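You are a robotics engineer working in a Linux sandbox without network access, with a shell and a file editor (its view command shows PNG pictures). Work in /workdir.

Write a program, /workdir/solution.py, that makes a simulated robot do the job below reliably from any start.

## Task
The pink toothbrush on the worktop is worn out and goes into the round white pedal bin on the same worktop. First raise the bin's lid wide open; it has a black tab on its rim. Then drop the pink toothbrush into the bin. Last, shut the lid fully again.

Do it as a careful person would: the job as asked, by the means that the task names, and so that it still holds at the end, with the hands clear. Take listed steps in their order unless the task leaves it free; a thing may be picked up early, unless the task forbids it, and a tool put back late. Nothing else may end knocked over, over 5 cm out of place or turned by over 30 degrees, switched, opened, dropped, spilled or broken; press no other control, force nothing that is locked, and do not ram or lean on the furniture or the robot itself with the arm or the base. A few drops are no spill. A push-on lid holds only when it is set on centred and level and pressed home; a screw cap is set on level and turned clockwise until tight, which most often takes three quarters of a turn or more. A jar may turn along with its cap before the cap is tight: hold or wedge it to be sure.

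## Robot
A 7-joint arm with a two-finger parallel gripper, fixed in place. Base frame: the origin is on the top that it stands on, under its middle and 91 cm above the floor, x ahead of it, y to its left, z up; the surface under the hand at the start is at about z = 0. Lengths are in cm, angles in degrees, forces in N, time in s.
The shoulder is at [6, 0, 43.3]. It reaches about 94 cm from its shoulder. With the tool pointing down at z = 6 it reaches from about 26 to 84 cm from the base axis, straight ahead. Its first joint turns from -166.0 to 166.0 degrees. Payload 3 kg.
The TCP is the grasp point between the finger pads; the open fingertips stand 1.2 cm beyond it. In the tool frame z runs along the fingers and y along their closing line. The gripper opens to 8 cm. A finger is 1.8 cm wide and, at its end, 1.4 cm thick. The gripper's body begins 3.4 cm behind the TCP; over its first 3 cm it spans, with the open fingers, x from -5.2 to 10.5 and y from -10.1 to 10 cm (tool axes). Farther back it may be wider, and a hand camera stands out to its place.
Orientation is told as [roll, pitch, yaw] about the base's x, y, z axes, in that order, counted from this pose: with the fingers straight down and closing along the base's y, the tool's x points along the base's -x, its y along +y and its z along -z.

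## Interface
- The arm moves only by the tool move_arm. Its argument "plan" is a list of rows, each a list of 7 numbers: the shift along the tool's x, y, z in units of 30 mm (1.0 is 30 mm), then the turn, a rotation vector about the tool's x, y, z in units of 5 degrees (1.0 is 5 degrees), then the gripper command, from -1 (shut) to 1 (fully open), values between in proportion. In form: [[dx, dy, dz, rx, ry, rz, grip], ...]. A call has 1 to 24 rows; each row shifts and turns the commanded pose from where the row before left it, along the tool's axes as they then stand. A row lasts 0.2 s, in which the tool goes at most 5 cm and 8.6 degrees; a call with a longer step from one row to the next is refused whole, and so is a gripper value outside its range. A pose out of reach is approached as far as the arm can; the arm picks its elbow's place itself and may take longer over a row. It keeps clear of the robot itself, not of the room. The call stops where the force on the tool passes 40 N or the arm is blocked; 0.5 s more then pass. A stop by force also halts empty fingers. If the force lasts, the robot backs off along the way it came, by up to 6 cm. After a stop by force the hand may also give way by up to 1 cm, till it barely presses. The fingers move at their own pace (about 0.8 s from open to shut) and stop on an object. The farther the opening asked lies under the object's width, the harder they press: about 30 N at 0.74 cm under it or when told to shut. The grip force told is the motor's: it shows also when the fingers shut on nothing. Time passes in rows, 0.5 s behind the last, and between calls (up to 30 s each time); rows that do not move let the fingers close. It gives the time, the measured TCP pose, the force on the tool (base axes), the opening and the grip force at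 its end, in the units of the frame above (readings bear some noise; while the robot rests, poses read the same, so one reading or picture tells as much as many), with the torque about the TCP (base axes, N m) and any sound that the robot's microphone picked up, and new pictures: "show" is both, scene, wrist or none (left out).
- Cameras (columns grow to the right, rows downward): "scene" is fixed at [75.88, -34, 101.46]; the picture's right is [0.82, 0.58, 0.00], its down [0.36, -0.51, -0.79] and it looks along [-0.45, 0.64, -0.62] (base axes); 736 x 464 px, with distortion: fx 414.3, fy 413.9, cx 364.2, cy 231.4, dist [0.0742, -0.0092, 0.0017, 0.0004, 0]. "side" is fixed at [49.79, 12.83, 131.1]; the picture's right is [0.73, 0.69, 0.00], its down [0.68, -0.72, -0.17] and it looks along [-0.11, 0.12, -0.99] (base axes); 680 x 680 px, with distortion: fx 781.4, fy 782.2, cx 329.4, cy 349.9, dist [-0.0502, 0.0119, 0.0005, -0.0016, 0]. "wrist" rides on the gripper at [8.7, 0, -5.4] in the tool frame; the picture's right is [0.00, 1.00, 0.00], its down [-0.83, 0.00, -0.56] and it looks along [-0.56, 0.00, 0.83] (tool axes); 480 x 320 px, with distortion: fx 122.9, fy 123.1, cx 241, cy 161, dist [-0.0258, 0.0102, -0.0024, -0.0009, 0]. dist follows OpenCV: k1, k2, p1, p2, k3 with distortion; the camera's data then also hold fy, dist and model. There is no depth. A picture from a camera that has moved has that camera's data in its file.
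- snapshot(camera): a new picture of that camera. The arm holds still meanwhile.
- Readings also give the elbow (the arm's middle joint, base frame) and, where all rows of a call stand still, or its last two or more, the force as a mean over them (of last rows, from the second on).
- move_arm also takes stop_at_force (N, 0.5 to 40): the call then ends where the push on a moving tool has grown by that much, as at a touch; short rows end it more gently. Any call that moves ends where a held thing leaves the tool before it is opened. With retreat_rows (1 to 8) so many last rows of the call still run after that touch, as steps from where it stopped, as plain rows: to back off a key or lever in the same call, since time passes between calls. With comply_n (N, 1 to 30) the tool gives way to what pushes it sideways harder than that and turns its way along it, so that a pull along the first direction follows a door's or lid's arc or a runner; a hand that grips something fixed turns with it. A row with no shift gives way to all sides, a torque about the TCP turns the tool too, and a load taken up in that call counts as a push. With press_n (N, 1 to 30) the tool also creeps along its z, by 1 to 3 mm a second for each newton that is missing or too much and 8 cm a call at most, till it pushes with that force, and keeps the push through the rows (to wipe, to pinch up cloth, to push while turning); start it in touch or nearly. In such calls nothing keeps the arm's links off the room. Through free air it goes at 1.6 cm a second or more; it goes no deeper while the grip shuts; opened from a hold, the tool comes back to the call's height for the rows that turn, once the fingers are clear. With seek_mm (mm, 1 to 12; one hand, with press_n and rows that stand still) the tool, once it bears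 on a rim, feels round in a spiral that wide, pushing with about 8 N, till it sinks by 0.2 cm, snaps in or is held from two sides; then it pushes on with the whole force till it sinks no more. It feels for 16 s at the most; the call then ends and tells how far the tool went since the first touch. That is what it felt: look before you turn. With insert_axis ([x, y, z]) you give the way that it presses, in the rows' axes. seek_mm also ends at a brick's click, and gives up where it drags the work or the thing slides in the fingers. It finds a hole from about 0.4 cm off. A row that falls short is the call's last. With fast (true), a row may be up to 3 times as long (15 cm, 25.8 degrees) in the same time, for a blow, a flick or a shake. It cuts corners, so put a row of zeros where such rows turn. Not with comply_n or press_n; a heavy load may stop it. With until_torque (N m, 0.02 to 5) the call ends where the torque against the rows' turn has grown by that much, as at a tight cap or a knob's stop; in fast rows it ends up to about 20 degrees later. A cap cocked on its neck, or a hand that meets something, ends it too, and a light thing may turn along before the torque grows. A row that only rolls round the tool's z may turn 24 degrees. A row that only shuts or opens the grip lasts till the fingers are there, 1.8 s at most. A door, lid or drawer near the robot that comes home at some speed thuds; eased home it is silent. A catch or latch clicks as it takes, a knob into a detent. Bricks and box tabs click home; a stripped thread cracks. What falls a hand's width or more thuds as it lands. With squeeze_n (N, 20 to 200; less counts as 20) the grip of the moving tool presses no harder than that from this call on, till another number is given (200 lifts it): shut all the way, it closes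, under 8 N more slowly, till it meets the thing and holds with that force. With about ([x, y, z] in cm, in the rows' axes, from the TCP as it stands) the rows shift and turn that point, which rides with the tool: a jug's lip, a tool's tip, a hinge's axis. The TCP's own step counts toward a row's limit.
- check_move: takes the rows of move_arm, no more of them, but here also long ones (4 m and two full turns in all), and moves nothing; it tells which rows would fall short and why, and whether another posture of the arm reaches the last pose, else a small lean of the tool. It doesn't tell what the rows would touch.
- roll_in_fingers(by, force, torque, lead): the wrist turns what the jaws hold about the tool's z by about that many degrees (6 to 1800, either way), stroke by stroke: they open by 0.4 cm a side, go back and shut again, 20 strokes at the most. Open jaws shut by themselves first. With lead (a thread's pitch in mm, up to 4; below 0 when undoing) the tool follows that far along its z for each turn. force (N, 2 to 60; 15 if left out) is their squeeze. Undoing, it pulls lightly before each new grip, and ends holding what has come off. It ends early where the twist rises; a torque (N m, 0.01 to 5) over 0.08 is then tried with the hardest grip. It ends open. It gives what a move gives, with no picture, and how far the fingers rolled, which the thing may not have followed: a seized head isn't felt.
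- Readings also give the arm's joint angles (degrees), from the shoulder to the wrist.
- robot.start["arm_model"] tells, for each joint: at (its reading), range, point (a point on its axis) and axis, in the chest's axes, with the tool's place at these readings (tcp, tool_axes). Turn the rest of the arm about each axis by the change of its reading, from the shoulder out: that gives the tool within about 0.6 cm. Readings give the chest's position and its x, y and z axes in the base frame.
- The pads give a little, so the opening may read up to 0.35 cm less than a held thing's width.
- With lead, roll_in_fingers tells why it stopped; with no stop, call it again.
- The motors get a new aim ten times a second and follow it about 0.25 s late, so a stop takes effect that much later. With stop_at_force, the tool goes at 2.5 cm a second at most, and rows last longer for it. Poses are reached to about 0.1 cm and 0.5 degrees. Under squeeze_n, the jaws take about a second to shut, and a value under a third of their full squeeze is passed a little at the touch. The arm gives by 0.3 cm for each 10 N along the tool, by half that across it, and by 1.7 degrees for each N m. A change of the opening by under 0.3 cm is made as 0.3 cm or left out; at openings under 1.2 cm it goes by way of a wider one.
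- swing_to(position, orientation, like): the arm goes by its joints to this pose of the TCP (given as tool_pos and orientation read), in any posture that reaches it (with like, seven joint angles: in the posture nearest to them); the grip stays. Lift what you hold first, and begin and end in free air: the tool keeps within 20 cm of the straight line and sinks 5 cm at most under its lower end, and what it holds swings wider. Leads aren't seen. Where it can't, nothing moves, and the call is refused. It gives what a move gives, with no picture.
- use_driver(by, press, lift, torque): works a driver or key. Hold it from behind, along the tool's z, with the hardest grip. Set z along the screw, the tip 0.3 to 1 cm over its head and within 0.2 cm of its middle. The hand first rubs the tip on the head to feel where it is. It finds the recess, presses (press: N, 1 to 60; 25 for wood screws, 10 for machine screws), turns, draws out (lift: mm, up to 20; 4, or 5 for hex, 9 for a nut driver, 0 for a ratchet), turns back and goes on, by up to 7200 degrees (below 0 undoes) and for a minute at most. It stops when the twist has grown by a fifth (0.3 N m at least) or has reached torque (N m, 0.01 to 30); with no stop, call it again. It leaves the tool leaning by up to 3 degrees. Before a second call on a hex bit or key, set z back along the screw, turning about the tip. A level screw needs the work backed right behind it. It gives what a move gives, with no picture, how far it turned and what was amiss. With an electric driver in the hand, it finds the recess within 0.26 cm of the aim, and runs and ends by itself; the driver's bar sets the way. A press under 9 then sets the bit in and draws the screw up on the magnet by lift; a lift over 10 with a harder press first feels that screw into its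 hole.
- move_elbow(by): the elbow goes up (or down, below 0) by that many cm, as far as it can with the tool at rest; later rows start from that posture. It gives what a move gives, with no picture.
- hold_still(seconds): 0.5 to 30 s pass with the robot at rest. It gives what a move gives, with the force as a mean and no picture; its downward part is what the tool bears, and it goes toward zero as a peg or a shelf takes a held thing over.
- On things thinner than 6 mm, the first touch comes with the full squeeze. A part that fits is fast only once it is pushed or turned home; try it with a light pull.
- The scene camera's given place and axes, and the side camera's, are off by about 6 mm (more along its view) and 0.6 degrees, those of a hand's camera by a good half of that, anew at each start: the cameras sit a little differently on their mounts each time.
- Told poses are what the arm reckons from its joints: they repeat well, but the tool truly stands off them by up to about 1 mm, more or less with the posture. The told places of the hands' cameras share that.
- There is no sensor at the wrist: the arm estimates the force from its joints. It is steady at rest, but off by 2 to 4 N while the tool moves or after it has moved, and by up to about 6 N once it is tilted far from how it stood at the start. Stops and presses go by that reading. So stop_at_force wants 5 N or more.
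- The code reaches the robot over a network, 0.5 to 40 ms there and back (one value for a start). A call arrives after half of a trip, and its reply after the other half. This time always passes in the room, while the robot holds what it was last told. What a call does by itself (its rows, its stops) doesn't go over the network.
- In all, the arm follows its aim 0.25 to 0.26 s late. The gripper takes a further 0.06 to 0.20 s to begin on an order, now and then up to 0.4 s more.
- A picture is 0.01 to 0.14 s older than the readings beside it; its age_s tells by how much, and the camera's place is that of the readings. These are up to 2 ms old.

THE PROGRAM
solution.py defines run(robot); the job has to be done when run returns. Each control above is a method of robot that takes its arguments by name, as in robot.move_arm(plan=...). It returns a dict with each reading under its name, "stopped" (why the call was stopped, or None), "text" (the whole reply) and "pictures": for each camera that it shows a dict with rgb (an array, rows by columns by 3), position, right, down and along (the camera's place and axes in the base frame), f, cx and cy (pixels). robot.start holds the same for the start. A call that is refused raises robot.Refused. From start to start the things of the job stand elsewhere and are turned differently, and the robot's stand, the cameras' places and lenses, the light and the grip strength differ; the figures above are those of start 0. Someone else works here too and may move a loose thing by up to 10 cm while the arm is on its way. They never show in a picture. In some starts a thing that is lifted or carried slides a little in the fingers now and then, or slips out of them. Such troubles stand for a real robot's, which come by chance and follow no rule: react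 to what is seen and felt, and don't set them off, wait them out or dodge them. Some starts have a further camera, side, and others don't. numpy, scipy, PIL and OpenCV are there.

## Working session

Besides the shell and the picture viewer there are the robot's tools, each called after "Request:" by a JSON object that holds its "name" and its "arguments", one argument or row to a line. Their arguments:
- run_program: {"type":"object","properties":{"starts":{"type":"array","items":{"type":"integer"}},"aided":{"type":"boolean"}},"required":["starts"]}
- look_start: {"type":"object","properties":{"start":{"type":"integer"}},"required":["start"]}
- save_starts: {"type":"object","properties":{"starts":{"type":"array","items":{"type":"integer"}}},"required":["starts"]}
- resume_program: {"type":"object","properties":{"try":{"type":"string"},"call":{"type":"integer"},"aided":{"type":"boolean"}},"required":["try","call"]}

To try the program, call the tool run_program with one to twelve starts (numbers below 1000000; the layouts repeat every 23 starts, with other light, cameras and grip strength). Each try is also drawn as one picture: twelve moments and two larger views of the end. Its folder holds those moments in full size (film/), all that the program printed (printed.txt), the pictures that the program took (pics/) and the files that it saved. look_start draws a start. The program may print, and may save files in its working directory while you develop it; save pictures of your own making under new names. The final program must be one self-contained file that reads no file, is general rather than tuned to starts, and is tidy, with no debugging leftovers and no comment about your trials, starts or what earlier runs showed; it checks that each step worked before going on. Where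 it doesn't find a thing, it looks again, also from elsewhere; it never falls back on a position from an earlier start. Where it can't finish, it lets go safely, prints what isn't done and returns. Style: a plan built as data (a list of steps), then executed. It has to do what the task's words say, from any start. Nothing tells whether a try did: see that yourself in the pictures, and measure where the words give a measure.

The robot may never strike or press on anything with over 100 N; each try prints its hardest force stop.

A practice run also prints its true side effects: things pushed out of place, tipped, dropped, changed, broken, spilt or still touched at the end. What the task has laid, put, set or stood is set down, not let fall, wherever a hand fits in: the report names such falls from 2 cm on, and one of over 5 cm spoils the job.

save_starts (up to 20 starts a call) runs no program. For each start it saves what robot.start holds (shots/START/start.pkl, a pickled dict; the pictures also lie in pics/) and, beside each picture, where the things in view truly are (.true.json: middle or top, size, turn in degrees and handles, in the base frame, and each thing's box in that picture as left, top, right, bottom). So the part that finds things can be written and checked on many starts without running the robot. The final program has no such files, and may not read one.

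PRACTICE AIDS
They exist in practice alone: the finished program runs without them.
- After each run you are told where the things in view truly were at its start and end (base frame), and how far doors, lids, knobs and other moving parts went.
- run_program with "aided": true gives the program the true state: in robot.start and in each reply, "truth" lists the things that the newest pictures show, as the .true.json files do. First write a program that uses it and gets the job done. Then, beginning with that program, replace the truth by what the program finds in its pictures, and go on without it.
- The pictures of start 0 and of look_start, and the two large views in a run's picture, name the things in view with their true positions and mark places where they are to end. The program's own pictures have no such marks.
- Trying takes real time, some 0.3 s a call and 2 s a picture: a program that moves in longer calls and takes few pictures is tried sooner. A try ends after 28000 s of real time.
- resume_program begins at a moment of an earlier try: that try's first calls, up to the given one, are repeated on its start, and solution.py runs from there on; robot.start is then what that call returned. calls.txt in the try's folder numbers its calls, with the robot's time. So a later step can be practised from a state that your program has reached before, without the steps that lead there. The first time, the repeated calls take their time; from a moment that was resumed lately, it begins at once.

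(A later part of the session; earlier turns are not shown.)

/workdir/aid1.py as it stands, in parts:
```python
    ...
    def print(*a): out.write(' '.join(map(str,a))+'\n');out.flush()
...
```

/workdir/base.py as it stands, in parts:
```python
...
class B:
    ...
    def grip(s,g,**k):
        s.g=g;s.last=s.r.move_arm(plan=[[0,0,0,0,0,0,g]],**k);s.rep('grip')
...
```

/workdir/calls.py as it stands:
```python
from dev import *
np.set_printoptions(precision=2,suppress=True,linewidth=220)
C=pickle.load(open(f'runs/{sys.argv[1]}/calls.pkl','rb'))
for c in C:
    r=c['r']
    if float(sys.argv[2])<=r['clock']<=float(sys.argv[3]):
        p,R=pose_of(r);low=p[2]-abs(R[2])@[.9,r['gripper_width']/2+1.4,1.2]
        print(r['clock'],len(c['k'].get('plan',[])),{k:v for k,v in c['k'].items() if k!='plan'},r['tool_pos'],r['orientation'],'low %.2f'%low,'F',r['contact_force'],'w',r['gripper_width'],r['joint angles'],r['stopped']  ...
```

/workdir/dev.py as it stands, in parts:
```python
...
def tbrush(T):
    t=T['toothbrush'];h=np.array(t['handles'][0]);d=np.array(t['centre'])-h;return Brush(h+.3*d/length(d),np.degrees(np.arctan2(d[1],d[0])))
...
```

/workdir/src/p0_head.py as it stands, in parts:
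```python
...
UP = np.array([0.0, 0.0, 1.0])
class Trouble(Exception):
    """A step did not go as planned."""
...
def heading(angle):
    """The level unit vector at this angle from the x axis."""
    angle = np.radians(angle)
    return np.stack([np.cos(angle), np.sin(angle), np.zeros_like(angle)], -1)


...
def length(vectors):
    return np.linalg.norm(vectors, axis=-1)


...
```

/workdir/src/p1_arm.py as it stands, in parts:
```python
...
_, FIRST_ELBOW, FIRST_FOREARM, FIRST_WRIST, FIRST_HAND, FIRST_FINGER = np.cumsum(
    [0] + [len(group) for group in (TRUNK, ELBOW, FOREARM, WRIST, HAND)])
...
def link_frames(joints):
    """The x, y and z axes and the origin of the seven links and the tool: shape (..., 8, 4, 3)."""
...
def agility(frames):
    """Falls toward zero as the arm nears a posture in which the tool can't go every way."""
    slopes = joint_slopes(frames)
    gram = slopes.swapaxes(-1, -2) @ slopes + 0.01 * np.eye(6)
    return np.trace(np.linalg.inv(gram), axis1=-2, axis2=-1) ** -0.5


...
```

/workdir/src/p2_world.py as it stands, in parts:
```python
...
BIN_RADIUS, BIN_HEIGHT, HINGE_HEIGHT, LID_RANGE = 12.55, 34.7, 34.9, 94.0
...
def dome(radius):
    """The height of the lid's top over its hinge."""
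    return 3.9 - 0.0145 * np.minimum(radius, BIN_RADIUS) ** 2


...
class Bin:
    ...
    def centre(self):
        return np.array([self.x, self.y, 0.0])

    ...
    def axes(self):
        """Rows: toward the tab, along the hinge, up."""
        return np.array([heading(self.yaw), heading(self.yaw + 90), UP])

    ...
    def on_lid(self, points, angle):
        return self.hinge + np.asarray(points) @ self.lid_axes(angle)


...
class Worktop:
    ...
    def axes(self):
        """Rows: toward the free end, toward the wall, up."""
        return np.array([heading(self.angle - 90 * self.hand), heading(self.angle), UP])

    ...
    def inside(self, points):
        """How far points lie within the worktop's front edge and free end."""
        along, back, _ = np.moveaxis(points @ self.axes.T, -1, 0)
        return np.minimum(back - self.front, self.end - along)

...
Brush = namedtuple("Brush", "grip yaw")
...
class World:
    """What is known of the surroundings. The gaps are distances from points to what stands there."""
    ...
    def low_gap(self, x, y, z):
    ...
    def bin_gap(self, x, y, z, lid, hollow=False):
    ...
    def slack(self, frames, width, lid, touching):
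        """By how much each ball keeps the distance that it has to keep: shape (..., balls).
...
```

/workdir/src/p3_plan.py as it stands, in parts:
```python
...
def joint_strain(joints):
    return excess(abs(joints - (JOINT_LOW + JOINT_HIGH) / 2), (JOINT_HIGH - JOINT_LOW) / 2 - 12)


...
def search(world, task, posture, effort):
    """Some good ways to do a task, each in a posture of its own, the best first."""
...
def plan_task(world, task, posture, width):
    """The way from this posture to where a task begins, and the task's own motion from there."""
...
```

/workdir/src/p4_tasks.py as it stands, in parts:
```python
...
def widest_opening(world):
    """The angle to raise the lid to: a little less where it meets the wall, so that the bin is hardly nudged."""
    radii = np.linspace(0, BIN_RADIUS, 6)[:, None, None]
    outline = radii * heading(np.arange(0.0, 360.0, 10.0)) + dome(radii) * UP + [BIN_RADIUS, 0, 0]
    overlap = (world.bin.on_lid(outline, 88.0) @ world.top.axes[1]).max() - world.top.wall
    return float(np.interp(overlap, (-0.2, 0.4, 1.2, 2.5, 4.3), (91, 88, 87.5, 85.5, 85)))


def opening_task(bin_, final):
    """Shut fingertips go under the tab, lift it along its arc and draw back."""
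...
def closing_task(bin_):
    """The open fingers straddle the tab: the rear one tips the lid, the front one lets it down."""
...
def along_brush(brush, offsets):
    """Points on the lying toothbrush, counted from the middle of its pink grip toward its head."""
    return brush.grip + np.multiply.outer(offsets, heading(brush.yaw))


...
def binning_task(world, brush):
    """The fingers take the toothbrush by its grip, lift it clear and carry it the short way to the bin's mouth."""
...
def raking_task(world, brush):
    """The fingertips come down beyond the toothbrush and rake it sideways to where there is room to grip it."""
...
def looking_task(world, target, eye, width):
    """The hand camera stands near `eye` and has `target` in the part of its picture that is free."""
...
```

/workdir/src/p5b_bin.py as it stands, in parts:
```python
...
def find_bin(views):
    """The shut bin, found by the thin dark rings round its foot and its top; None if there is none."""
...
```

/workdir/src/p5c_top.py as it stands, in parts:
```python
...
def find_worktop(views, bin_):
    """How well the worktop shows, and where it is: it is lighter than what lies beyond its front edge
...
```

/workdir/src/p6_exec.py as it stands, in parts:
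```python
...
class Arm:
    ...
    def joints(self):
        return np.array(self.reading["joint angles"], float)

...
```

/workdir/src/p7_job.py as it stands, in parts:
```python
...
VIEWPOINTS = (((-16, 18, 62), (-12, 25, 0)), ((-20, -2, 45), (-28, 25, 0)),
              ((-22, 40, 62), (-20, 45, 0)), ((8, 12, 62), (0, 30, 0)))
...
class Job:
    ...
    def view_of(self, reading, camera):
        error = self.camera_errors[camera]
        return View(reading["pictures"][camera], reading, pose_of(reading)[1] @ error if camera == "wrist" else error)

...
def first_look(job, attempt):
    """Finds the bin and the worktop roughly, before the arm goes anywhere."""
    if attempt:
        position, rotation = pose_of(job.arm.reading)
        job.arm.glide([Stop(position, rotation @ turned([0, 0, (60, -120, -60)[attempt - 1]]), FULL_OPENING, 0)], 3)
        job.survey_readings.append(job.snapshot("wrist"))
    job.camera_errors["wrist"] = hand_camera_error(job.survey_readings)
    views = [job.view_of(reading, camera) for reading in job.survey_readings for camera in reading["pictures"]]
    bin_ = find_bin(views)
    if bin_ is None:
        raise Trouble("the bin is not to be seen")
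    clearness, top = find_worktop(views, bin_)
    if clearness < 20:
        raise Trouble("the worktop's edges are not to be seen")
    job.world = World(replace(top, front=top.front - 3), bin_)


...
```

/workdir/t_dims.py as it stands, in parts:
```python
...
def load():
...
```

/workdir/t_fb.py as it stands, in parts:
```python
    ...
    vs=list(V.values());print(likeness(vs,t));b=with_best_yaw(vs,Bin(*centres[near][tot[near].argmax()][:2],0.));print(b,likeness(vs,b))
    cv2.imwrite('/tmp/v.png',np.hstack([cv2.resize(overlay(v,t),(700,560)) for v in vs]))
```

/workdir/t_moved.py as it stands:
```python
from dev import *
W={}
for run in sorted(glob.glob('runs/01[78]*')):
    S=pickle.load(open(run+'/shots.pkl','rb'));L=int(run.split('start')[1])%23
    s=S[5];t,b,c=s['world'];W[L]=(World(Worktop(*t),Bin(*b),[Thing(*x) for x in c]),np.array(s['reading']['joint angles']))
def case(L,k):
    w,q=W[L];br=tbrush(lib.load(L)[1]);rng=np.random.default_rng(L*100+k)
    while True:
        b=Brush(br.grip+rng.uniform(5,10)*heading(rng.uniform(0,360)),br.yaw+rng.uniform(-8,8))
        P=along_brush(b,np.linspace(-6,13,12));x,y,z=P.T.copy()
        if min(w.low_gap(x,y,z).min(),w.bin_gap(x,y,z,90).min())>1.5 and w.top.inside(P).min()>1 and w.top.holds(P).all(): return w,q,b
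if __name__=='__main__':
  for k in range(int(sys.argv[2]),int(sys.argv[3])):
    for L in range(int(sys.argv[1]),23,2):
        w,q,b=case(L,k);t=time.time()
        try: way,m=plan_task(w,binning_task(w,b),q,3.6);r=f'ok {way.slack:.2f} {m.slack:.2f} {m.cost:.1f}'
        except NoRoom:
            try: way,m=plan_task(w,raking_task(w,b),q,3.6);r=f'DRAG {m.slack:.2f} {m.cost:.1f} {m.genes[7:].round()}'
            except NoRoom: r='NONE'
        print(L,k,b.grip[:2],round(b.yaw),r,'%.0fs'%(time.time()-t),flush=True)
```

```bash
cd /workdir; python - <<'E'
p='src/p7_job.py';s=open(p).read()
s=s.replace("""    bin_ = find_bin(views)
    if bin_ is None:
        raise Trouble("the bin is not to be seen")
    clearness, top = find_worktop(views, bin_)
    if clearness < 20:""","""    bin_ = find_bin(views) or find_bin([job.view_of(job.robot.start, "scene")])
    if bin_ is None:
        raise Trouble("the bin is not to be seen")
    clearness, top = find_worktop(views, bin_)
    if clearness < 20:""")
open(p,'w').write(s)
p='audit.py';s=open(p).read();print(s)
E
python calls.py 023_start235 150 175 | cut -c1-200
cat > t_tab.py <<'E'
from t_moved import *
for L in range(23):
    w,q=W[L];b=w.bin;br=tbrush(lib.load(L)[1]);A=w.top.axes
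    az=np.degrees(np.arctan2(b.y,b.x))
    print(L,'ang %.0f front %.0f end %.0f'%(w.top.angle,w.top.front,w.top.end),'bin along %.0f towall %.0f r %.0f'%(b.centre@A[0],w.top.wall-b.centre@A[1],length(b.centre)),'tab vs outward %.0f'%((b.yaw-w.top.angle)%360-180),'tab vs robot %.0f'%((b.yaw-az)%360-180),'brush %.0f %.0f'%(br.grip@A[0],br.grip@A[1]-w.top.front))
E
python t_tab.py
```

```text
from dev import *
np.set_printoptions(precision=1,suppress=True,linewidth=220)
for run in sorted(glob.glob(f'runs/{sys.argv[1]}*')):
    if not os.path.exists(run+'/calls.pkl'): continue
    C=pickle.load(open(run+'/calls.pkl','rb'));S=pickle.load(open(run+'/shots.pkl','rb'))
    cl=[Thing(*x) for x in S[-1]['world'][2]];top=Worktop(*S[-1]['world'][0]);best={}
    for c in C:
        r=c['r']
        if not c['world']: continue
        w=World(top,Bin(*c['world'][1]),cl);fr=link_frames(np.array(r['joint angles']));cen=ball_centres(fr,r['gripper_width'])[FIRST_ELBOW:];rad=BALLS[FIRST_ELBOW:,4]
        x,y,z=cen.T.copy();n=FIRST_FINGER-FIRST_ELBOW;h=FIRST_HAND-FIRST_ELBOW
        for k,g in (('room',w.room_gap(x,y,z)-rad),('low',w.low_gap(x,y,z)-rad),('binarm',(w.bin_gap(x,y,z,w.bin.lid)-rad)[:h])):
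            if k not in best or g.min()<best[k][0]: best[k]=(g.min(),r['clock'],g.argmin()+FIRST_ELBOW)
    F=max((length(np.array(c['r']['contact_force'])),c['r']['clock']) for c in C)
    th=[c['r']['clock'] for c in C if 'thud' in c['r']['text']]
    txt=open(run+'/out.txt').read()
    print(run[5:],'L%d'%(int(run.split('start')[1])%23),' '.join(f'{k} {v[0]:.1f}@{v[1]:.0f}#{v[2]}' for k,v in best.items()),'F %.0f@%.0f'%F,'thud',th,'off',txt.count('TRAVEL OFF'),'inbin',txt.count('inbin True'),txt.count('inbin False'))

150.0 4 {} [26.35, -22.65, 65.5] [34.9, -13.0, 4.6] low 62.55 F [1.2, -0.4, -0.7] w 3.6 [-53.5, -27.0, -9.2, 113.6, 23.0, 119.6, -62.6] 
151.3 4 {} [25.44, -22.02, 65.02] [37.5, -18.8, 10.4] low 61.98 F [1.0, 0.5, -0.7] w 3.6 [-51.7, -27.1, -12.1, 115.0, 24.3, 121.9, -70.5] 
152.2 1 {} [25.26, -21.7, 64.98] [38.0, -21.2, 12.5] low 61.94 F [0.1, 0.7, -1.5] w 3.6 [-51.1, -27.2, -13.0, 115.4, 24.9, 122.6, -73.1] 
154.2 1 {} [25.27, -21.71, 64.98] [38.0, -21.2, 12.5] low 60.68 F [0.1, 0.6, -1.7] w 7.99 [-51.1, -27.2, -13.0, 115.4, 24.9, 122.5, -73.1] 
157.9 9 {'stop_at_force': 15} [25.87, -18.31, 59.34] [37.6, -25.2, 12.7] low 55.12 F [-0.6, 0.0, -1.8] w 7.99 [-52.2, -34.5, -10.8, 130.2, 27.0, 114.1, -76.4] 
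160.8 12 {} [38.0, -23.39, 55.36] [57.3, -3.0, 7.7] low 50.13 F [0.1, -1.2, -1.2] w 7.99 [-46.6, -1.0, -6.3, 106.9, 31.3, 123.0, -57.0] 
164.7 17 {} [52.46, -26.38, 42.52] [82.1, 15.2, 1.3] low 36.97 F [-1.7, -1.8, -1.8] w 7.99 [-46.8, 35.7, -1.6, 84.9, 51.1, 127.3, -32.9] 
166.4 6 {'stop_at_force': 15} [52.68, -26.7, 39.59] [85.5, 17.1, 0.6] low 34.09 F [-2.7, -1.4, -0.6] w 7.99 [-47.4, 39.3, -1.5, 84.8, 52.6, 126.9, -32.3] 
170.8 19 {'stop_at_force': 15} [52.88, -26.83, 37.44] [86.8, 17.1, -0.3] low 31.96 F [-0.8, -1.5, 0.0] w 7.99 [-47.7, 41.4, -1.4, 85.2, 53.3, 125.7, -33.4] 
172.3 5 {} [52.8, -32.78, 37.66] [86.8, 17.1, -0.3] low 32.18 F [-0.3, -1.6, -1.2] w 7.99 [-51.8, 50.6, -1.0, 69.2, 54.0, 132.1, -28.9] 
0 ang 90 front -12 end 65 bin along 50 towall 22 r 57 tab vs outward -85 tab vs robot -24 brush 27 26
1 ang 45 front -17 end 65 bin along 53 towall 15 r 61 tab vs outward -117 tab vs robot -56 brush 27 36
2 ang -0 front -12 end 66 bin along 49 towall 16 r 59 tab vs outward -136 tab vs robot -81 brush 20 27
3 ang 45 front -22 end 65 bin along 51 towall 17 r 56 tab vs outward -16 tab vs robot 50 brush 26 24
4 ang 45 front -23 end 65 bin along 46 towall 18 r 50 tab vs outward -1 tab vs robot 64 brush 23 4
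5 ang 44 front -32 end 65 bin along 41 towall 15 r 44 tab vs outward 112 tab vs robot -178 brush 19 11
6 ang 90 front -27 end 60 bin along 42 towall 15 r 47 tab vs outward -89 tab vs robot -24 brush 9 6
7 ang 0 front -23 end 65 bin along 46 towall 23 r 49 tab vs outward 22 tab vs robot 92 brush 26 30
8 ang 0 front -12 end 65 bin along 47 towall 16 r 58 tab vs outward 68 tab vs robot 123 brush 22 23
9 ang 45 front -18 end 65 bin along 53 towall 17 r 60 tab vs outward -13 tab vs robot 50 brush 37 9
10 ang 136 front -27 end 65 bin along 49 towall 31 r 49 tab vs outward 159 tab vs robot -115 brush 14 3
11 ang 45 front -23 end 65 bin along 51 towall 24 r 53 tab vs outward -108 tab vs robot -35 brush 32 5
12 ang 45 front -17 end 65 bin along 39 towall 17 r 48 tab vs outward -57 tab vs robot -3 brush 46 13
13 ang 44 front -27 end 66 bin along 47 towall 17 r 51 tab vs outward -132 tab vs robot -63 brush 21 12
14 ang 46 front -28 end 65 bin along 49 towall 14 r 53 tab vs outward -102 tab vs robot -35 brush 25 12
15 ang 44 front -32 end 65 bin along 52 towall 27 r 52 tab vs outward -96 tab vs robot -9 brush 15 19
16 ang 45 front -32 end 65 bin along 47 towall 19 r 48 tab vs outward 2 tab vs robot 78 brush 19 17
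17 ang 46 front -32 end 65 bin along 46 towall 17 r 47 tab vs outward 3 tab vs robot 77 brush 23 21
18 ang 45 front -28 end 65 bin along 39 towall 20 r 42 tab vs outward -2 tab vs robot 67 brush 49 10
19 ang 45 front -12 end 65 bin along 46 towall 19 r 56 tab vs outward -46 tab vs robot 10 brush 22 31
20 ang -0 front -12 end 65 bin along 48 towall 20 r 56 tab vs outward -23 tab vs robot 35 brush 23 16
21 ang 90 front -27 end 60 bin along 49 towall 18 r 52 tab vs outward 13 tab vs robot 83 brush -2 4
22 ang 0 front -12 end 65 bin along 52 towall 17 r 61 tab vs outward 13 tab vs robot 71 brush 21 28
```

```bash
cd /workdir; python - <<'E'
from t_moved import *
for L in range(23):
    w,q=W[L];A=w.top.axes
    print(L,'wall %.0f'%w.top.wall,[(round(c.middle@A[0]),round(c.middle@A[1]-w.top.front),round(c.height)) for c in w.clutter],'ov88 %.1f'%((w.bin.on_lid(np.linspace(0, BIN_RADIUS, 6)[:, None, None]*heading(np.arange(0.,360,10))+dome(np.linspace(0, BIN_RADIUS, 6)[:, None, None])*UP+[BIN_RADIUS,0,0],88.)@A[1]).max()-w.top.wall), lib.load(L)[0]['tool_pos'])
E
```

```text
0 wall 50 [(18, 51, 19), (56, 20, 4), (42, 18, 4)] ov88 -8.0 [35.47, 24.43, 72.28]
1 wall 45 [(18, 52, 19), (56, 24, 4), (42, 22, 4)] ov88 -10.5 [32.35, -19.04, 73.74]
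2 wall 50 [(56, 20, 4), (18, 51, 19), (42, 18, 4)] ov88 -17.2 [0.22, -39.96, 73.22]
3 wall 40 [(18, 51, 19), (56, 18, 4), (42, 17, 4)] ov88 0.1 [34.28, -22.56, 79.59]
4 wall 39 [(18, 51, 19), (56, 18, 4), (42, 17, 4)] ov88 -2.4 [16.89, -44.44, 72.66]
5 wall 30 [(17, 51, 19), (61, 16, 4), (47, 14, 4)] ov88 -8.8 [33.24, -4.95, 77.9]
6 wall 35 [(13, 52, 19), (43, 16, 4), (29, 14, 4)] ov88 -2.5 [43.3, 18.83, 77.99]
7 wall 39 [(17, 51, 19), (47, 16, 4), (34, 14, 4)] ov88 -5.2 [-2.45, -33.5, 81.77]
8 wall 50 [(18, 50, 19), (56, 20, 4), (42, 18, 4)] ov88 0.4 [38.58, -14.01, 75.95]
9 wall 44 [(18, 51, 19), (56, 24, 4), (42, 22, 4)] ov88 -0.1 [47.16, -11.36, 75.36]
10 wall 35 [(18, 51, 19), (55, 9, 4), (41, 8, 4)] ov88 -39.7 [6.98, 32.87, 82.01]
11 wall 39 [(18, 50, 19), (56, 12, 4), (42, 10, 4)] ov88 -16.1 [40.86, 3.67, 78.59]
12 wall 45 [(17, 51, 19), (56, 22, 4), (42, 20, 4)] ov88 1.0 [21.45, -32.41, 80.47]
13 wall 35 [(18, 51, 19), (61, 16, 4), (47, 14, 4)] ov88 -16.6 [33.95, 1.49, 66.63]
14 wall 34 [(18, 51, 19), (56, 26, 4), (42, 25, 4)] ov88 -4.8 [23.75, -23.78, 82.86]
15 wall 30 [(17, 51, 19), (59, 16, 4), (45, 14, 4)] ov88 -16.2 [26.53, -41.34, 74.92]
16 wall 30 [(17, 53, 19), (56, 25, 4), (42, 23, 4)] ov88 -2.6 [36.41, -18.81, 78.89]
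17 wall 30 [(17, 51, 19), (47, 16, 4), (33, 14, 4)] ov88 -0.6 [21.2, -35.14, 77.51]
18 wall 34 [(17, 50, 19), (56, 24, 4), (41, 22, 4)] ov88 -3.7 [33.55, 1.53, 77.37]
19 wall 50 [(17, 51, 19), (60, 16, 4), (46, 14, 4)] ov88 0.0 [39.8, -24.8, 74.3]
20 wall 50 [(55, 20, 4), (18, 51, 19), (42, 18, 4)] ov88 -2.8 [25.06, -32.51, 80.54]
21 wall 35 [(12, 52, 19), (44, 16, 4), (30, 14, 4)] ov88 -1.2 [40.8, -16.35, 77.14]
22 wall 50 [(56, 19, 4), (18, 51, 19), (42, 17, 4)] ov88 -0.6 [7.4, -32.78, 81.84]
```

```bash
cd /workdir; cat > t_syn.py <<'E'
from t_moved import *
radii = np.linspace(0, BIN_RADIUS, 6)[:, None, None]
OUT = radii * heading(np.arange(0.0, 360.0, 10.0)) + dome(radii) * UP + [BIN_RADIUS, 0, 0]
def overlap(b,top,lid): return (b.on_lid(OUT,lid)@top.axes[1]).max()-top.wall
def layout(k):
    r=np.random.default_rng(k)
    while True:
        w,q=W[r.integers(23)];top=w.top;A=top.axes
        c=r.uniform(39,53)*A[0]+(top.wall-14-r.exponential(5))*A[1]
        b=Bin(c[0],c[1],r.uniform(0,360))
        if not 41<length(c)<62 or overlap(b,top,88)>4.3: continue
        if (c+17.5*b.axes[0])@A[1]>top.wall-2: continue
        w2=World(top,b,w.clutter)
        P=np.array([t.middle+UP for t in w.clutter])
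        if w2.bin_gap(*P.T.copy(),0).min()<6: continue
        for _ in range(50):
            g=r.uniform(0,50)*A[0]+(top.front+r.uniform(3,37))*A[1]+.6*UP;br=Brush(g,r.uniform(0,360))
            P=along_brush(br,np.linspace(-6,13,12));x,y,z=P.T.copy()
            if min(w2.low_gap(x,y,z).min(),w2.bin_gap(x,y,z,90).min())>2.5 and top.inside(P).min()>1.5 and 22<length(g)<56: return w2,br
def looking(w,q,width,n=0):
    zero=[w.bin.centre@w.top.axes[0],w.top.front,0];eye,target=np.add(zero,VIEWPOINTS[n])@w.top.axes
    return looking_task(w,target,eye,width)
if __name__=='__main__':
  for k in (range(int(sys.argv[1]),int(sys.argv[2]),2) if len(sys.argv)==3 else map(int,sys.argv[3:])):
    w,br=layout(k);b=w.bin;A=w.top.axes;az=np.degrees(np.arctan2(b.y,b.x));t=time.time()
    out='%d ang %.0f wall %.0f along %.0f towall %.0f r %.0f tab/out %.0f tab/rob %.0f |'%(k,w.top.angle,w.top.wall,b.centre@A[0],w.top.wall-b.centre@A[1],length(b.centre),(b.yaw-w.top.angle)%360-180,(b.yaw-az)%360-180)
    q0=np.array([az-25,-25,0,110,0,100,0.]);q=search(w,looking(w,q0,8),q0,1)[0].joints[-1]
    def do(name,task,width,tries=2):
        global q,out
        for n in range(tries):
            try:
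                way,m=plan_task(w,task,q,width);q=m.joints[-1];out+=f' {name}{"*"*n} {min(m.slack,way.slack):.2f}/{m.cost:.1f}';return True
            except NoRoom: pass
        out+=f' {name} NONE'
    f=widest_opening(w);ok=do('open',opening_task(w.bin,f),0)
    c=b.centre-max(overlap(b,w.top,f-.5),0)*A[1];w.bin=b=Bin(c[0],c[1],b.yaw,f-.5)
    do('bin',binning_task(w,br),3.6,1) or do('rake',raking_task(w,br),3.6,1)
    do('look',looking_task(w,b.centre+25*UP,b.centre+60*UP+4*b.axes[0],3.6),3.6)
    do('close',closing_task(w.bin),3.6)
    print(out,'%.0fs'%(time.time()-t),flush=True)
E
(python t_syn.py 0 160 > /tmp/s0.txt 2>&1 & python t_syn.py 1 160 > /tmp/s1.txt 2>&1; wait); grep -c . /tmp/s0.txt /tmp/s1.txt
```

```text
Still running in the background as job /tmp/bash_jobs.1000/fdffeded8695 (pid 8600).
```

```bash
sleep 420; grep -c . /tmp/s0.txt /tmp/s1.txt; grep -h "NONE\|\*\|Error" /tmp/s0.txt /tmp/s1.txt
```

```text
/tmp/s0.txt:80
/tmp/s1.txt:80
2 ang 90 wall 35 along 47 towall 21 r 50 tab/out 157 tab/rob -129 | open -0.07/5.6 bin NONE rake 0.64/0.7 look 0.98/0.0 close 0.01/2.7 39s
10 ang 46 wall 30 along 42 towall 23 r 42 tab/out -172 tab/rob -90 | open NONE bin NONE rake -0.15/0.3 look 0.97/0.0 close -0.19/7.9 53s
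12 ang 44 wall 30 along 44 towall 19 r 45 tab/out 17 tab/rob 93 | open 1.00/0.1 bin NONE rake -0.00/6.7 look 0.61/0.0 close 0.75/0.5 31s
32 ang -0 wall 50 along 47 towall 17 r 57 tab/out -63 tab/rob -9 | open 0.73/0.3 bin NONE rake NONE look 0.91/0.0 close 0.69/1.0 26s
42 ang -0 wall 50 along 45 towall 26 r 51 tab/out 71 tab/rob 133 | open 0.93/0.2 bin NONE rake -0.18/6.0 look 0.76/0.0 close 0.94/0.5 34s
62 ang 136 wall 35 along 49 towall 17 r 52 tab/out 148 tab/rob -142 | open NONE bin NONE rake 0.00/2.5 look 0.96/0.1 close 0.25/2.0 53s
88 ang 45 wall 39 along 49 towall 17 r 54 tab/out 23 tab/rob 88 | open 1.00/0.1 bin NONE rake 0.58/0.9 look 0.98/0.0 close 0.79/0.4 28s
102 ang 136 wall 35 along 47 towall 19 r 50 tab/out 151 tab/rob -138 | open -0.08/3.7 bin NONE rake -0.02/3.0 look 0.95/0.0 close 0.47/1.6 44s
108 ang 45 wall 50 along 42 towall 14 r 55 tab/out -53 tab/rob -4 | open 0.69/0.4 bin NONE rake NONE look 0.92/0.1 close 0.69/0.7 30s
118 ang 90 wall 35 along 40 towall 22 r 42 tab/out 64 tab/rob 136 | open 1.00/0.1 bin NONE rake NONE look 0.99/0.0 close 0.96/0.4 27s
122 ang 45 wall 50 along 41 towall 17 r 53 tab/out -150 tab/rob -98 | open -0.07/3.6 bin NONE rake 0.02/4.7 look -0.05/0.0 close 0.58/1.3 41s
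150 ang 44 wall 35 along 43 towall 16 r 47 tab/out -11 tab/rob 55 | open 0.99/0.1 bin NONE rake 0.25/1.8 look 0.95/0.0 close 0.69/1.0 32s
13 ang -0 wall 50 along 51 towall 22 r 58 tab/out -86 tab/rob -24 | open 0.72/0.3 bin NONE rake NONE look 0.99/0.0 close 0.91/0.7 28s
15 ang 90 wall 35 along 50 towall 15 r 54 tab/out 106 tab/rob 175 | open 0.01/3.1 bin NONE rake 0.76/0.6 look 0.84/0.1 close 0.53/1.7 31s
17 ang 46 wall 30 along 41 towall 16 r 43 tab/out -93 tab/rob -21 | open NONE bin -0.02/3.3 look 0.94/0.0 close -0.09/8.7 35s
21 ang 90 wall 35 along 52 towall 21 r 54 tab/out 161 tab/rob -124 | open NONE bin -0.14/7.7 look 0.98/0.1 close -0.23/8.3 42s
29 ang 90 wall 35 along 46 towall 24 r 47 tab/out -174 tab/rob -97 | open -0.00/3.5 bin NONE rake NONE look 0.96/0.0 close 0.59/1.9 30s
79 ang -0 wall 50 along 40 towall 22 r 49 tab/out -167 tab/rob -112 | open -0.04/3.7 bin NONE rake 0.65/0.6 look 0.98/0.1 close 0.67/1.6 33s
91 ang 90 wall 35 along 51 towall 24 r 52 tab/out -168 tab/rob -90 | open -0.05/1.8 bin NONE rake 0.59/0.7 look 0.96/0.0 close 0.68/1.2 32s
99 ang 0 wall 50 along 47 towall 21 r 55 tab/out 170 tab/rob -132 | open NONE bin 0.43/1.6 look 0.97/0.1 close -0.05/5.2 37s
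121 ang 90 wall 35 along 43 towall 21 r 45 tab/out -61 tab/rob 11 | open 0.69/0.4 bin NONE rake -0.14/2.6 look 0.96/0.0 close 0.69/0.8 32s
129 ang 45 wall 45 along 42 towall 21 r 49 tab/out 96 tab/rob 157 | open 0.70/0.3 bin NONE rake 0.24/2.5 look -0.05/0.0 close 0.90/0.6 30s
135 ang 136 wall 35 along 43 towall 20 r 45 tab/out 40 tab/rob 111 | open 1.00/0.1 bin NONE rake NONE look 0.98/0.0 close 0.95/0.3 28s
137 ang 45 wall 39 along 43 towall 23 r 46 tab/out 0 tab/rob 70 | open 1.00/0.1 bin NONE rake 0.66/0.5 look 0.99/0.0 close 0.95/0.4 24s
157 ang 90 wall 50 along 51 towall 19 r 60 tab/out 160 tab/rob -141 | open NONE bin -0.08/2.5 look 0.97/0.1 close -0.14/4.5 43s
```

```bash
cd /workdir; cat > t_synv.py <<'E'
from t_syn import *
def draw(w,br,name,z=3.2):
    im=np.full((330,330,3),255,np.uint8);A=w.top.axes
    P=lambda p:(int((p@A[0]+25)*z),int(330-(p@A[1]-w.top.front+20)*z))
    g=(np.mgrid[:330,:330][::-1]).astype(float);al=g[0]/z-25;ba=(330-g[1])/z-20+w.top.front
    pts=al[...,None]*A[0]+ba[...,None]*A[1];im[w.top.inside(pts)>0]=235;im[ba>w.top.wall]=120
    for h,c in((2,(150,150,255)),(9,(90,90,90))):
        x,y,zz=(pts+h*UP).reshape(-1,3).T.copy();im[(np.minimum(w.low_gap(x,y,zz),w.bin_gap(x,y,zz,0))<0).reshape(330,330)]=c
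    a,b=along_brush(br,np.array([-6,13.]));cv2.line(im,P(a),P(b),(0,150,0),2);cv2.circle(im,P(br.grip),5,(255,0,255),-1);cv2.circle(im,P(np.array([6,0,0.])),4,(255,255,255),-1)
    cv2.putText(im,name,(3,15),0,.5,(0,0,255),1);return im
if __name__=='__main__':
    ims=[draw(*layout(int(k)),k) for k in sys.argv[1:]]
    while len(ims)%5: ims.append(ims[0]*0)
    cv2.imwrite('/tmp/v.png',np.vstack([np.hstack(ims[i:i+5]) for i in range(0,len(ims),5)]))
E
python t_synv.py 32 108 118 13 29 135 2 10 12 42 62 88 102 122 150 15 79 91 121 17
```

```text
(no output)
```

View /tmp/v.png

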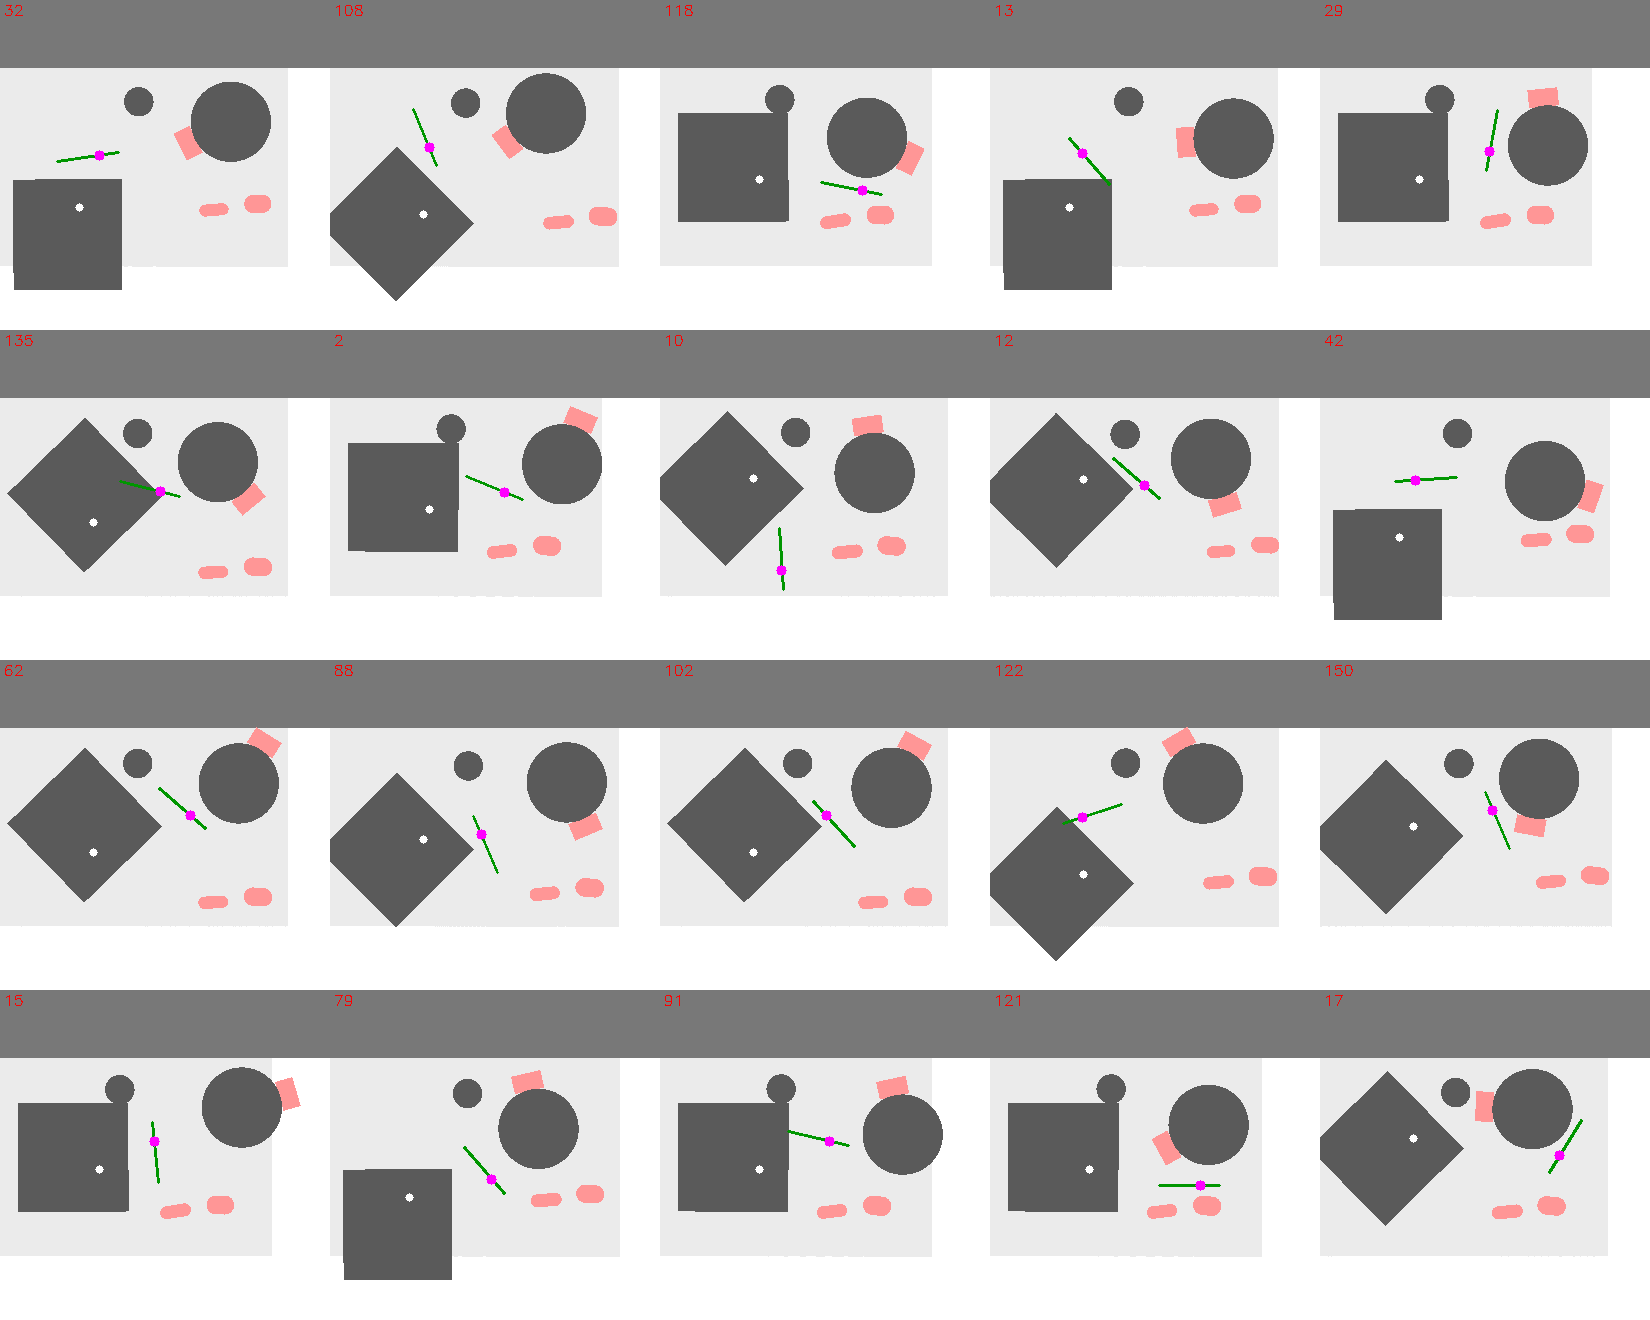

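```bash
cd /workdir; python - <<'E'
import re
n=0
for l in open('/tmp/s0.txt').readlines()+open('/tmp/s1.txt').readlines():
    to=abs(float(re.search(r'tab/out (\S+)',l)[1]));tw=float(re.search(r'towall (\S+)',l)[1])
    if to>140 and tw<28: continue
    n+=1
    v=[re.search(k+r'\** (\S+)',l)[1] for k in('open','close')]
    if any(x=='NONE' or float(x.split('/')[0])<.25 for x in v): print(l.strip())
print(n)
E
```

```text
18 ang 46 wall 30 along 46 towall 14 r 48 tab/out -113 tab/rob -41 | open -0.09/4.4 bin 0.00/2.8 look 0.96/0.1 close 0.00/4.4 34s
50 ang 46 wall 30 along 51 towall 23 r 51 tab/out 125 tab/rob -153 | open 0.00/2.9 bin 0.32/2.6 look 0.95/0.0 close 0.33/1.6 17s
52 ang 46 wall 34 along 47 towall 19 r 49 tab/out -82 tab/rob -11 | open 0.23/1.3 bin 0.63/0.4 look 0.94/0.0 close 0.69/1.1 13s
60 ang 45 wall 39 along 39 towall 15 r 46 tab/out 131 tab/rob -170 | open 0.01/0.8 bin 0.68/0.7 look 0.95/0.0 close 0.69/0.8 15s
66 ang 90 wall 35 along 46 towall 24 r 47 tab/out 127 tab/rob -156 | open 0.01/2.5 bin 0.01/2.8 look 0.99/0.1 close 0.33/2.0 34s
70 ang 46 wall 34 along 49 towall 16 r 53 tab/out 122 tab/rob -169 | open 0.01/1.8 bin 0.70/0.5 look 0.95/0.1 close 0.57/1.3 16s
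82 ang 45 wall 30 along 51 towall 17 r 52 tab/out 128 tab/rob -156 | open 0.01/3.3 bin 0.75/0.6 look 0.95/0.1 close 0.14/1.7 24s
5 ang 44 wall 30 along 50 towall 21 r 51 tab/out -122 tab/rob -42 | open 0.45/1.3 bin 0.54/0.6 look 0.86/0.1 close 0.07/2.6 15s
9 ang -0 wall 50 along 49 towall 21 r 57 tab/out 130 tab/rob -171 | open 0.00/3.6 bin 0.74/0.6 look 0.78/0.1 close 0.37/1.9 15s
15 ang 90 wall 35 along 50 towall 15 r 54 tab/out 106 tab/rob 175 | open 0.01/3.1 bin NONE rake 0.76/0.6 look 0.84/0.1 close 0.53/1.7 31s
17 ang 46 wall 30 along 41 towall 16 r 43 tab/out -93 tab/rob -21 | open NONE bin -0.02/3.3 look 0.94/0.0 close -0.09/8.7 35s
19 ang 90 wall 35 along 48 towall 18 r 51 tab/out -111 tab/rob -41 | open 0.01/2.3 bin -0.20/3.7 look 0.96/0.1 close 0.36/1.6 24s
23 ang 90 wall 50 along 48 towall 15 r 59 tab/out 130 tab/rob -176 | open -0.00/2.6 bin 0.47/1.9 look 0.97/0.1 close 0.58/1.4 16s
27 ang 45 wall 30 along 52 towall 16 r 54 tab/out 139 tab/rob -146 | open -0.20/7.4 bin 0.72/0.9 look 0.94/0.0 close 0.01/2.6 19s
65 ang 90 wall 50 along 39 towall 15 r 52 tab/out -136 tab/rob -86 | open -0.00/1.7 bin 0.00/2.3 look 0.96/0.1 close 0.69/1.1 25s
93 ang 90 wall 35 along 47 towall 21 r 49 tab/out -113 tab/rob -40 | open 0.06/2.7 bin 0.79/0.4 look 0.93/0.0 close 0.25/1.8 26s
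95 ang 46 wall 30 along 50 towall 17 r 52 tab/out -133 tab/rob -56 | open 0.19/1.8 bin 0.68/0.5 look 0.96/0.0 close 0.34/2.2 16s
97 ang 45 wall 40 along 45 towall 18 r 50 tab/out 127 tab/rob -168 | open 0.20/1.0 bin 0.68/0.6 look 0.94/0.0 close 0.68/1.2 16s
111 ang 136 wall 35 along 41 towall 15 r 46 tab/out -79 tab/rob -14 | open 0.04/1.9 bin 0.46/1.1 look 0.96/0.1 close 0.01/4.0 24s
117 ang 45 wall 40 along 41 towall 21 r 45 tab/out -95 tab/rob -29 | open -0.22/6.4 bin 0.77/0.5 look 0.98/0.0 close -0.05/5.0 23s
141 ang 45 wall 30 along 47 towall 16 r 49 tab/out -86 tab/rob -13 | open 0.00/1.8 bin 0.76/0.6 look 0.97/0.0 close 0.56/1.3 12s
137
```

```bash
cd /workdir; cat > t_syn2.py <<'E'
from t_syn import *
import dev
for k in map(int,sys.argv[1:]):
    w,br=layout(k);b=w.bin;az=np.degrees(np.arctan2(b.y,b.x))
    q0=np.array([az-25,-25,0,110,0,100,0.]);q=search(w,looking(w,q0,8),q0,1)[0].joints[-1]
    dev.LEAST_SLACK=-3
    task=opening_task(b,widest_opening(w))
    for n in range(2):
      for m in search(w,task,q,3)[:2]:
        fr=link_frames(m.joints);sl=w.slack(fr,np.zeros(len(fr)),[s.lid for s in m.stops],[s.touching for s in m.stops]);i,j=np.unravel_index(sl.argmin(),sl.shape)
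        print(k,'slack %.2f cost %.1f'%(m.slack,m.cost),'geo %.2f stop %d ball %d'%(sl.min(),i,j+FIRST_ELBOW),'strain %.1f'%joint_strain(m.joints).max(),'agil %.1f'%agility(fr).min(),m.joints[2].round(),'z',(b.axes@m.stops[2].rotation[:,2]).round(2).tolist(),m.genes[7:].round(),flush=True)
E
(python t_syn2.py 17 117 21 > /tmp/a.txt 2>&1 & python t_syn2.py 18 27 99 157 > /tmp/b.txt 2>&1; wait); cat /tmp/a.txt /tmp/b.txt
```

```text
17 slack -0.90 cost 15.4 geo -0.05 stop 3 ball 49 strain 12.7 agil 4.9 [ -2. -34.   5. 169. 152. -19.  95.] z [-0.46, -0.23, -0.86] [-24.  29. -11. -22.   3.  -1. -27.]
17 slack -0.61 cost 15.5 geo -0.39 stop 4 ball 44 strain 10.7 agil 8.1 [-82.  28.  -4. 165.  64. 118. -61.] z [-0.28, -0.81, 0.52] [  9. -27. -19.  17.  12.  18.  30.]
17 slack -0.62 cost 15.3 geo -0.44 stop 4 ball 44 strain 10.8 agil 7.9 [-75.  30.  -9. 164.  65. 122. -62.] z [-0.29, -0.79, 0.54] [ 24. -55.  -8.  14.  23.  15.  30.]
17 slack -0.91 cost 16.0 geo -0.04 stop 3 ball 52 strain 12.7 agil 5.0 [ -3. -34.   6. 168. 152. -19. -87.] z [-0.46, -0.22, -0.86] [-27.  34.  -4. -20.   2.  -2. -27.]
117 slack -0.30 cost 5.7 geo 0.02 stop 0 ball 24 strain 3.6 agil 9.0 [ 76. -80. -63. 166. -77. 110. -47.] z [-0.39, 0.26, -0.88] [  3.   2.  -3.  18.  25.  21. -26.]
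117 slack -0.20 cost 6.8 geo -0.00 stop 0 ball 24 strain 5.6 agil 8.7 [  73.  -73.  -61.  168.  -77.  104. -107.] z [-0.44, 0.26, -0.86] [-11.  25.   4.  12.  19.   1. -26.]
117 slack -0.31 cost 5.8 geo -0.11 stop 0 ball 24 strain 3.4 agil 9.0 [ 74. -76. -62. 165. -75. 106. -42.] z [-0.38, 0.27, -0.89] [  1.   7. -10.  19.  25.  25. -26.]
117 slack -0.19 cost 7.4 geo -0.10 stop 3 ball 52 strain 5.5 agil 8.5 [ 79. -87. -64. 168. -81. 122. -96.] z [-0.44, 0.32, -0.84] [ 2. -7.  0.  4. 14.  4. -8.]
21 slack -0.43 cost 14.8 geo -0.43 stop 2 ball 53 strain 0.0 agil 5.5 [-28.  58.  72.  87. -32.  92.  -1.] z [-0.09, 0.48, -0.87] [ 12. -20.  29.  13.  -1.  25. -29.]
21 slack -0.47 cost 14.6 geo -0.47 stop 2 ball 53 strain 0.0 agil 6.6 [-28.  59.  73.  87. -33.  93.  -1.] z [-0.1, 0.48, -0.87] [-32.  12. -22.  25.  -6.  25. -29.]
21 slack -0.54 cost 16.1 geo -0.54 stop 2 ball 53 strain 0.0 agil 7.0 [-15.  41.  48.  89. -10.  85. -13.] z [-0.07, 0.48, -0.87] [-41.  29. -12.  26. -10.  15. -30.]
18 slack -0.07 cost 5.0 geo -0.06 stop 2 ball 32 strain 4.1 agil 4.6 [ -11.  -29.  -25.  165. -151.  -11.  -22.] z [-0.29, -0.51, -0.81] [-16.  42. -26. -25. -22.  -3.  27.]
18 slack -0.10 cost 5.0 geo -0.03 stop 2 ball 32 strain 4.5 agil 4.8 [  -6.  -29.    1.  164.  151.  -12. -112.] z [-0.36, -0.45, -0.82] [-35.   5. -31. -17.  -1.   5.  26.]
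18 slack -0.09 cost 4.8 geo -0.01 stop 2 ball 32 strain 4.4 agil 4.8 [ -5. -29.  -1. 165. 151. -11.  66.] z [-0.35, -0.45, -0.82] [-33.   7. -32. -16.  -1.   5.  26.]
18 slack -0.09 cost 4.9 geo -0.00 stop 2 ball 32 strain 4.4 agil 4.7 [  -5.  -29.   -0.  165.  151.  -11. -115.] z [-0.35, -0.45, -0.82] [-33.   8. -32. -17.  -1.   5.  26.]
27 slack -0.24 cost 7.5 geo -0.24 stop 2 ball 47 strain 0.0 agil 6.6 [-26.  40. -17.  79.  39.  98. -23.] z [-0.02, 0.69, -0.72] [-12. -25.  30.  18.  -6.  12. -29.]
27 slack -0.28 cost 8.1 geo -0.28 stop 2 ball 47 strain 0.0 agil 6.6 [-47.  39.  11.  81.  25.  92. -15.] z [-0.02, 0.7, -0.72] [-19.  11.  37.  11.  -7.   6. -29.]
27 slack -0.30 cost 7.8 geo -0.30 stop 2 ball 47 strain 0.0 agil 6.9 [-49.  39.  14.  81.  23.  92. -15.] z [-0.02, 0.69, -0.72] [-31. -27.  21.  18.   3.  14. -29.]
27 slack -0.23 cost 8.4 geo -0.23 stop 2 ball 47 strain 0.0 agil 5.3 [ 103.  -53. -124.   82.   -5.   89.    3.] z [-0.03, 0.69, -0.72] [ -5. -26.  23.  12.  -6.  12. -29.]
99 slack -0.45 cost 14.0 geo -0.45 stop 2 ball 47 strain 0.0 agil 2.6 [-91.  56.  47.  67.  -6.  99.  -9.] z [-0.0, 0.67, -0.74] [ -8. -10.  13.   8. -11.  15. -31.]
99 slack -0.47 cost 14.7 geo -0.47 stop 2 ball 47 strain 0.0 agil 2.9 [  79.  -69. -109.   66.  -26.  103.    2.] z [0.0, 0.67, -0.74] [-61.   5.  26.  25. -12.  11. -31.]
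99 slack -0.50 cost 13.7 geo -0.50 stop 2 ball 47 strain 0.0 agil 2.6 [-86.  52.  37.  67.   1.  99. -13.] z [0.0, 0.67, -0.74] [-46.  32.  -1.  18. -17.  17. -31.]
99 slack -0.46 cost 14.2 geo -0.46 stop 2 ball 47 strain 0.0 agil 2.5 [  82.  -64. -118.   67.  -19.  101.   -2.] z [0.0, 0.67, -0.74] [-15.  17.   1.  10. -15.  14. -31.]
157 slack -1.13 cost 24.0 geo -1.13 stop 2 ball 47 strain 0.0 agil 2.1 [15. 54. 24. 61. 20. 95. -9.] z [0.06, 0.73, -0.68] [-25. -13.  37.  25. -14.  -1. -33.]
157 slack -1.12 cost 24.2 geo -1.12 stop 2 ball 47 strain 0.0 agil 2.0 [ -3.  69.  63.  61. -13.  94.   7.] z [0.06, 0.73, -0.68] [-24. -16.  42.  25. -13.  -3. -33.]
157 slack -1.12 cost 24.0 geo -1.12 stop 2 ball 47 strain 0.0 agil 2.0 [15. 54. 24. 61. 21. 95. -9.] z [0.07, 0.74, -0.67] [-29.  -8.  35.  25. -15.   1. -33.]
157 slack -1.15 cost 24.2 geo -1.15 stop 2 ball 47 strain 0.0 agil 2.0 [ -3.  68.  62.  61. -11.  94.   6.] z [0.06, 0.73, -0.68] [-19. -24.  41.  25.  -9.  -3. -33.]
```

```bash
cd /workdir; grep -H "RAISED.*held thing" runs/0{17,18,19,20,21,22,23,31}*/out.txt | sed 's/a move was.*measured one)//; s/runs.//; s/.out.txt//; s/call RAISED//' | cut -c1-120; ls -d runs/0{17,18,22,23,31}* | wc -l
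```

```text
017_start111: 442   1s
018_start115: 215   2s 128.5 [24.77, 26.39, 8.55] [1.2, 20.4, -92.3] 0.0 [0.5, -0.1, 0.5]
018_start120: 177   1s 100.2 [-1.57, -29.5, 4.18] [0.0, 10.0, -150.4] 0.0 [1.5, 0.5, -1.0]
018_start122: 168   4s 96.7 [-3.88, -37.37, 29.52] [-0.7, 26.6, -153.0] 0.0 [-2.2, 0.9, -3.3]
018_start124: 145   1s 87.8 [23.81, -31.53, 10.34] [0.4, 3.1, -81.9] 0.0 [1.1, 0.1, -3.1]
019_start122:  90   0s 116.0 [2.5, -26.45, 4.52] [-3.0, 24.4, -172.9] 0.0 [-1.1, 1.0, -1.9]
021_start140: 117   1s 128.7 [17.2, -19.28, 4.29] [0.2, 22.4, -14.3] 0.0 [-1.1, 2.2, -0.1]
022_start155: 152   1s 93.6 [6.79, -27.99, 4.62] [-0.5, 20.8, -164.2] 0.0 [-1.8, 1.2, 0.2]
022_start170: 165   1s 93.8 [23.01, -31.83, 4.61] [0.4, 3.1, -82.0] 0.0 [-2.1, -1.1, -0.3]
022_start201: 195   2s 101.8 [5.84, -28.11, 6.12] [0.5, 22.2, -162.8] 0.0 [-2.3, 0.5, 0.9]
022_start201: 242   1s 132.4 [7.72, -27.08, 4.23] [2.5, 13.7, -166.5] 0.0 [-1.7, 1.3, -0.4]
023_start233: 170   2s 88.0 [22.86, -22.44, 5.12] [2.6, 21.6, -19.1] 0.0 [0.7, 1.9, -0.3]
023_start233: 201   2s 116.3 [23.6, -24.17, 8.54] [0.1, 17.2, -25.9] 0.0 [1.5, 0.7, -0.1]
031_start236: 350   1s 185.0 [13.06, -20.93, 4.29] [0.8, 24.0, -30.8] 0.0 [-0.9, -0.8, 0.8]
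031_start247: 273   1s 106.7 [6.51, -28.11, 4.77] [0.8, 21.2, -162.5] 0.0 [-0.3, 1.2, 1.3]
58
```

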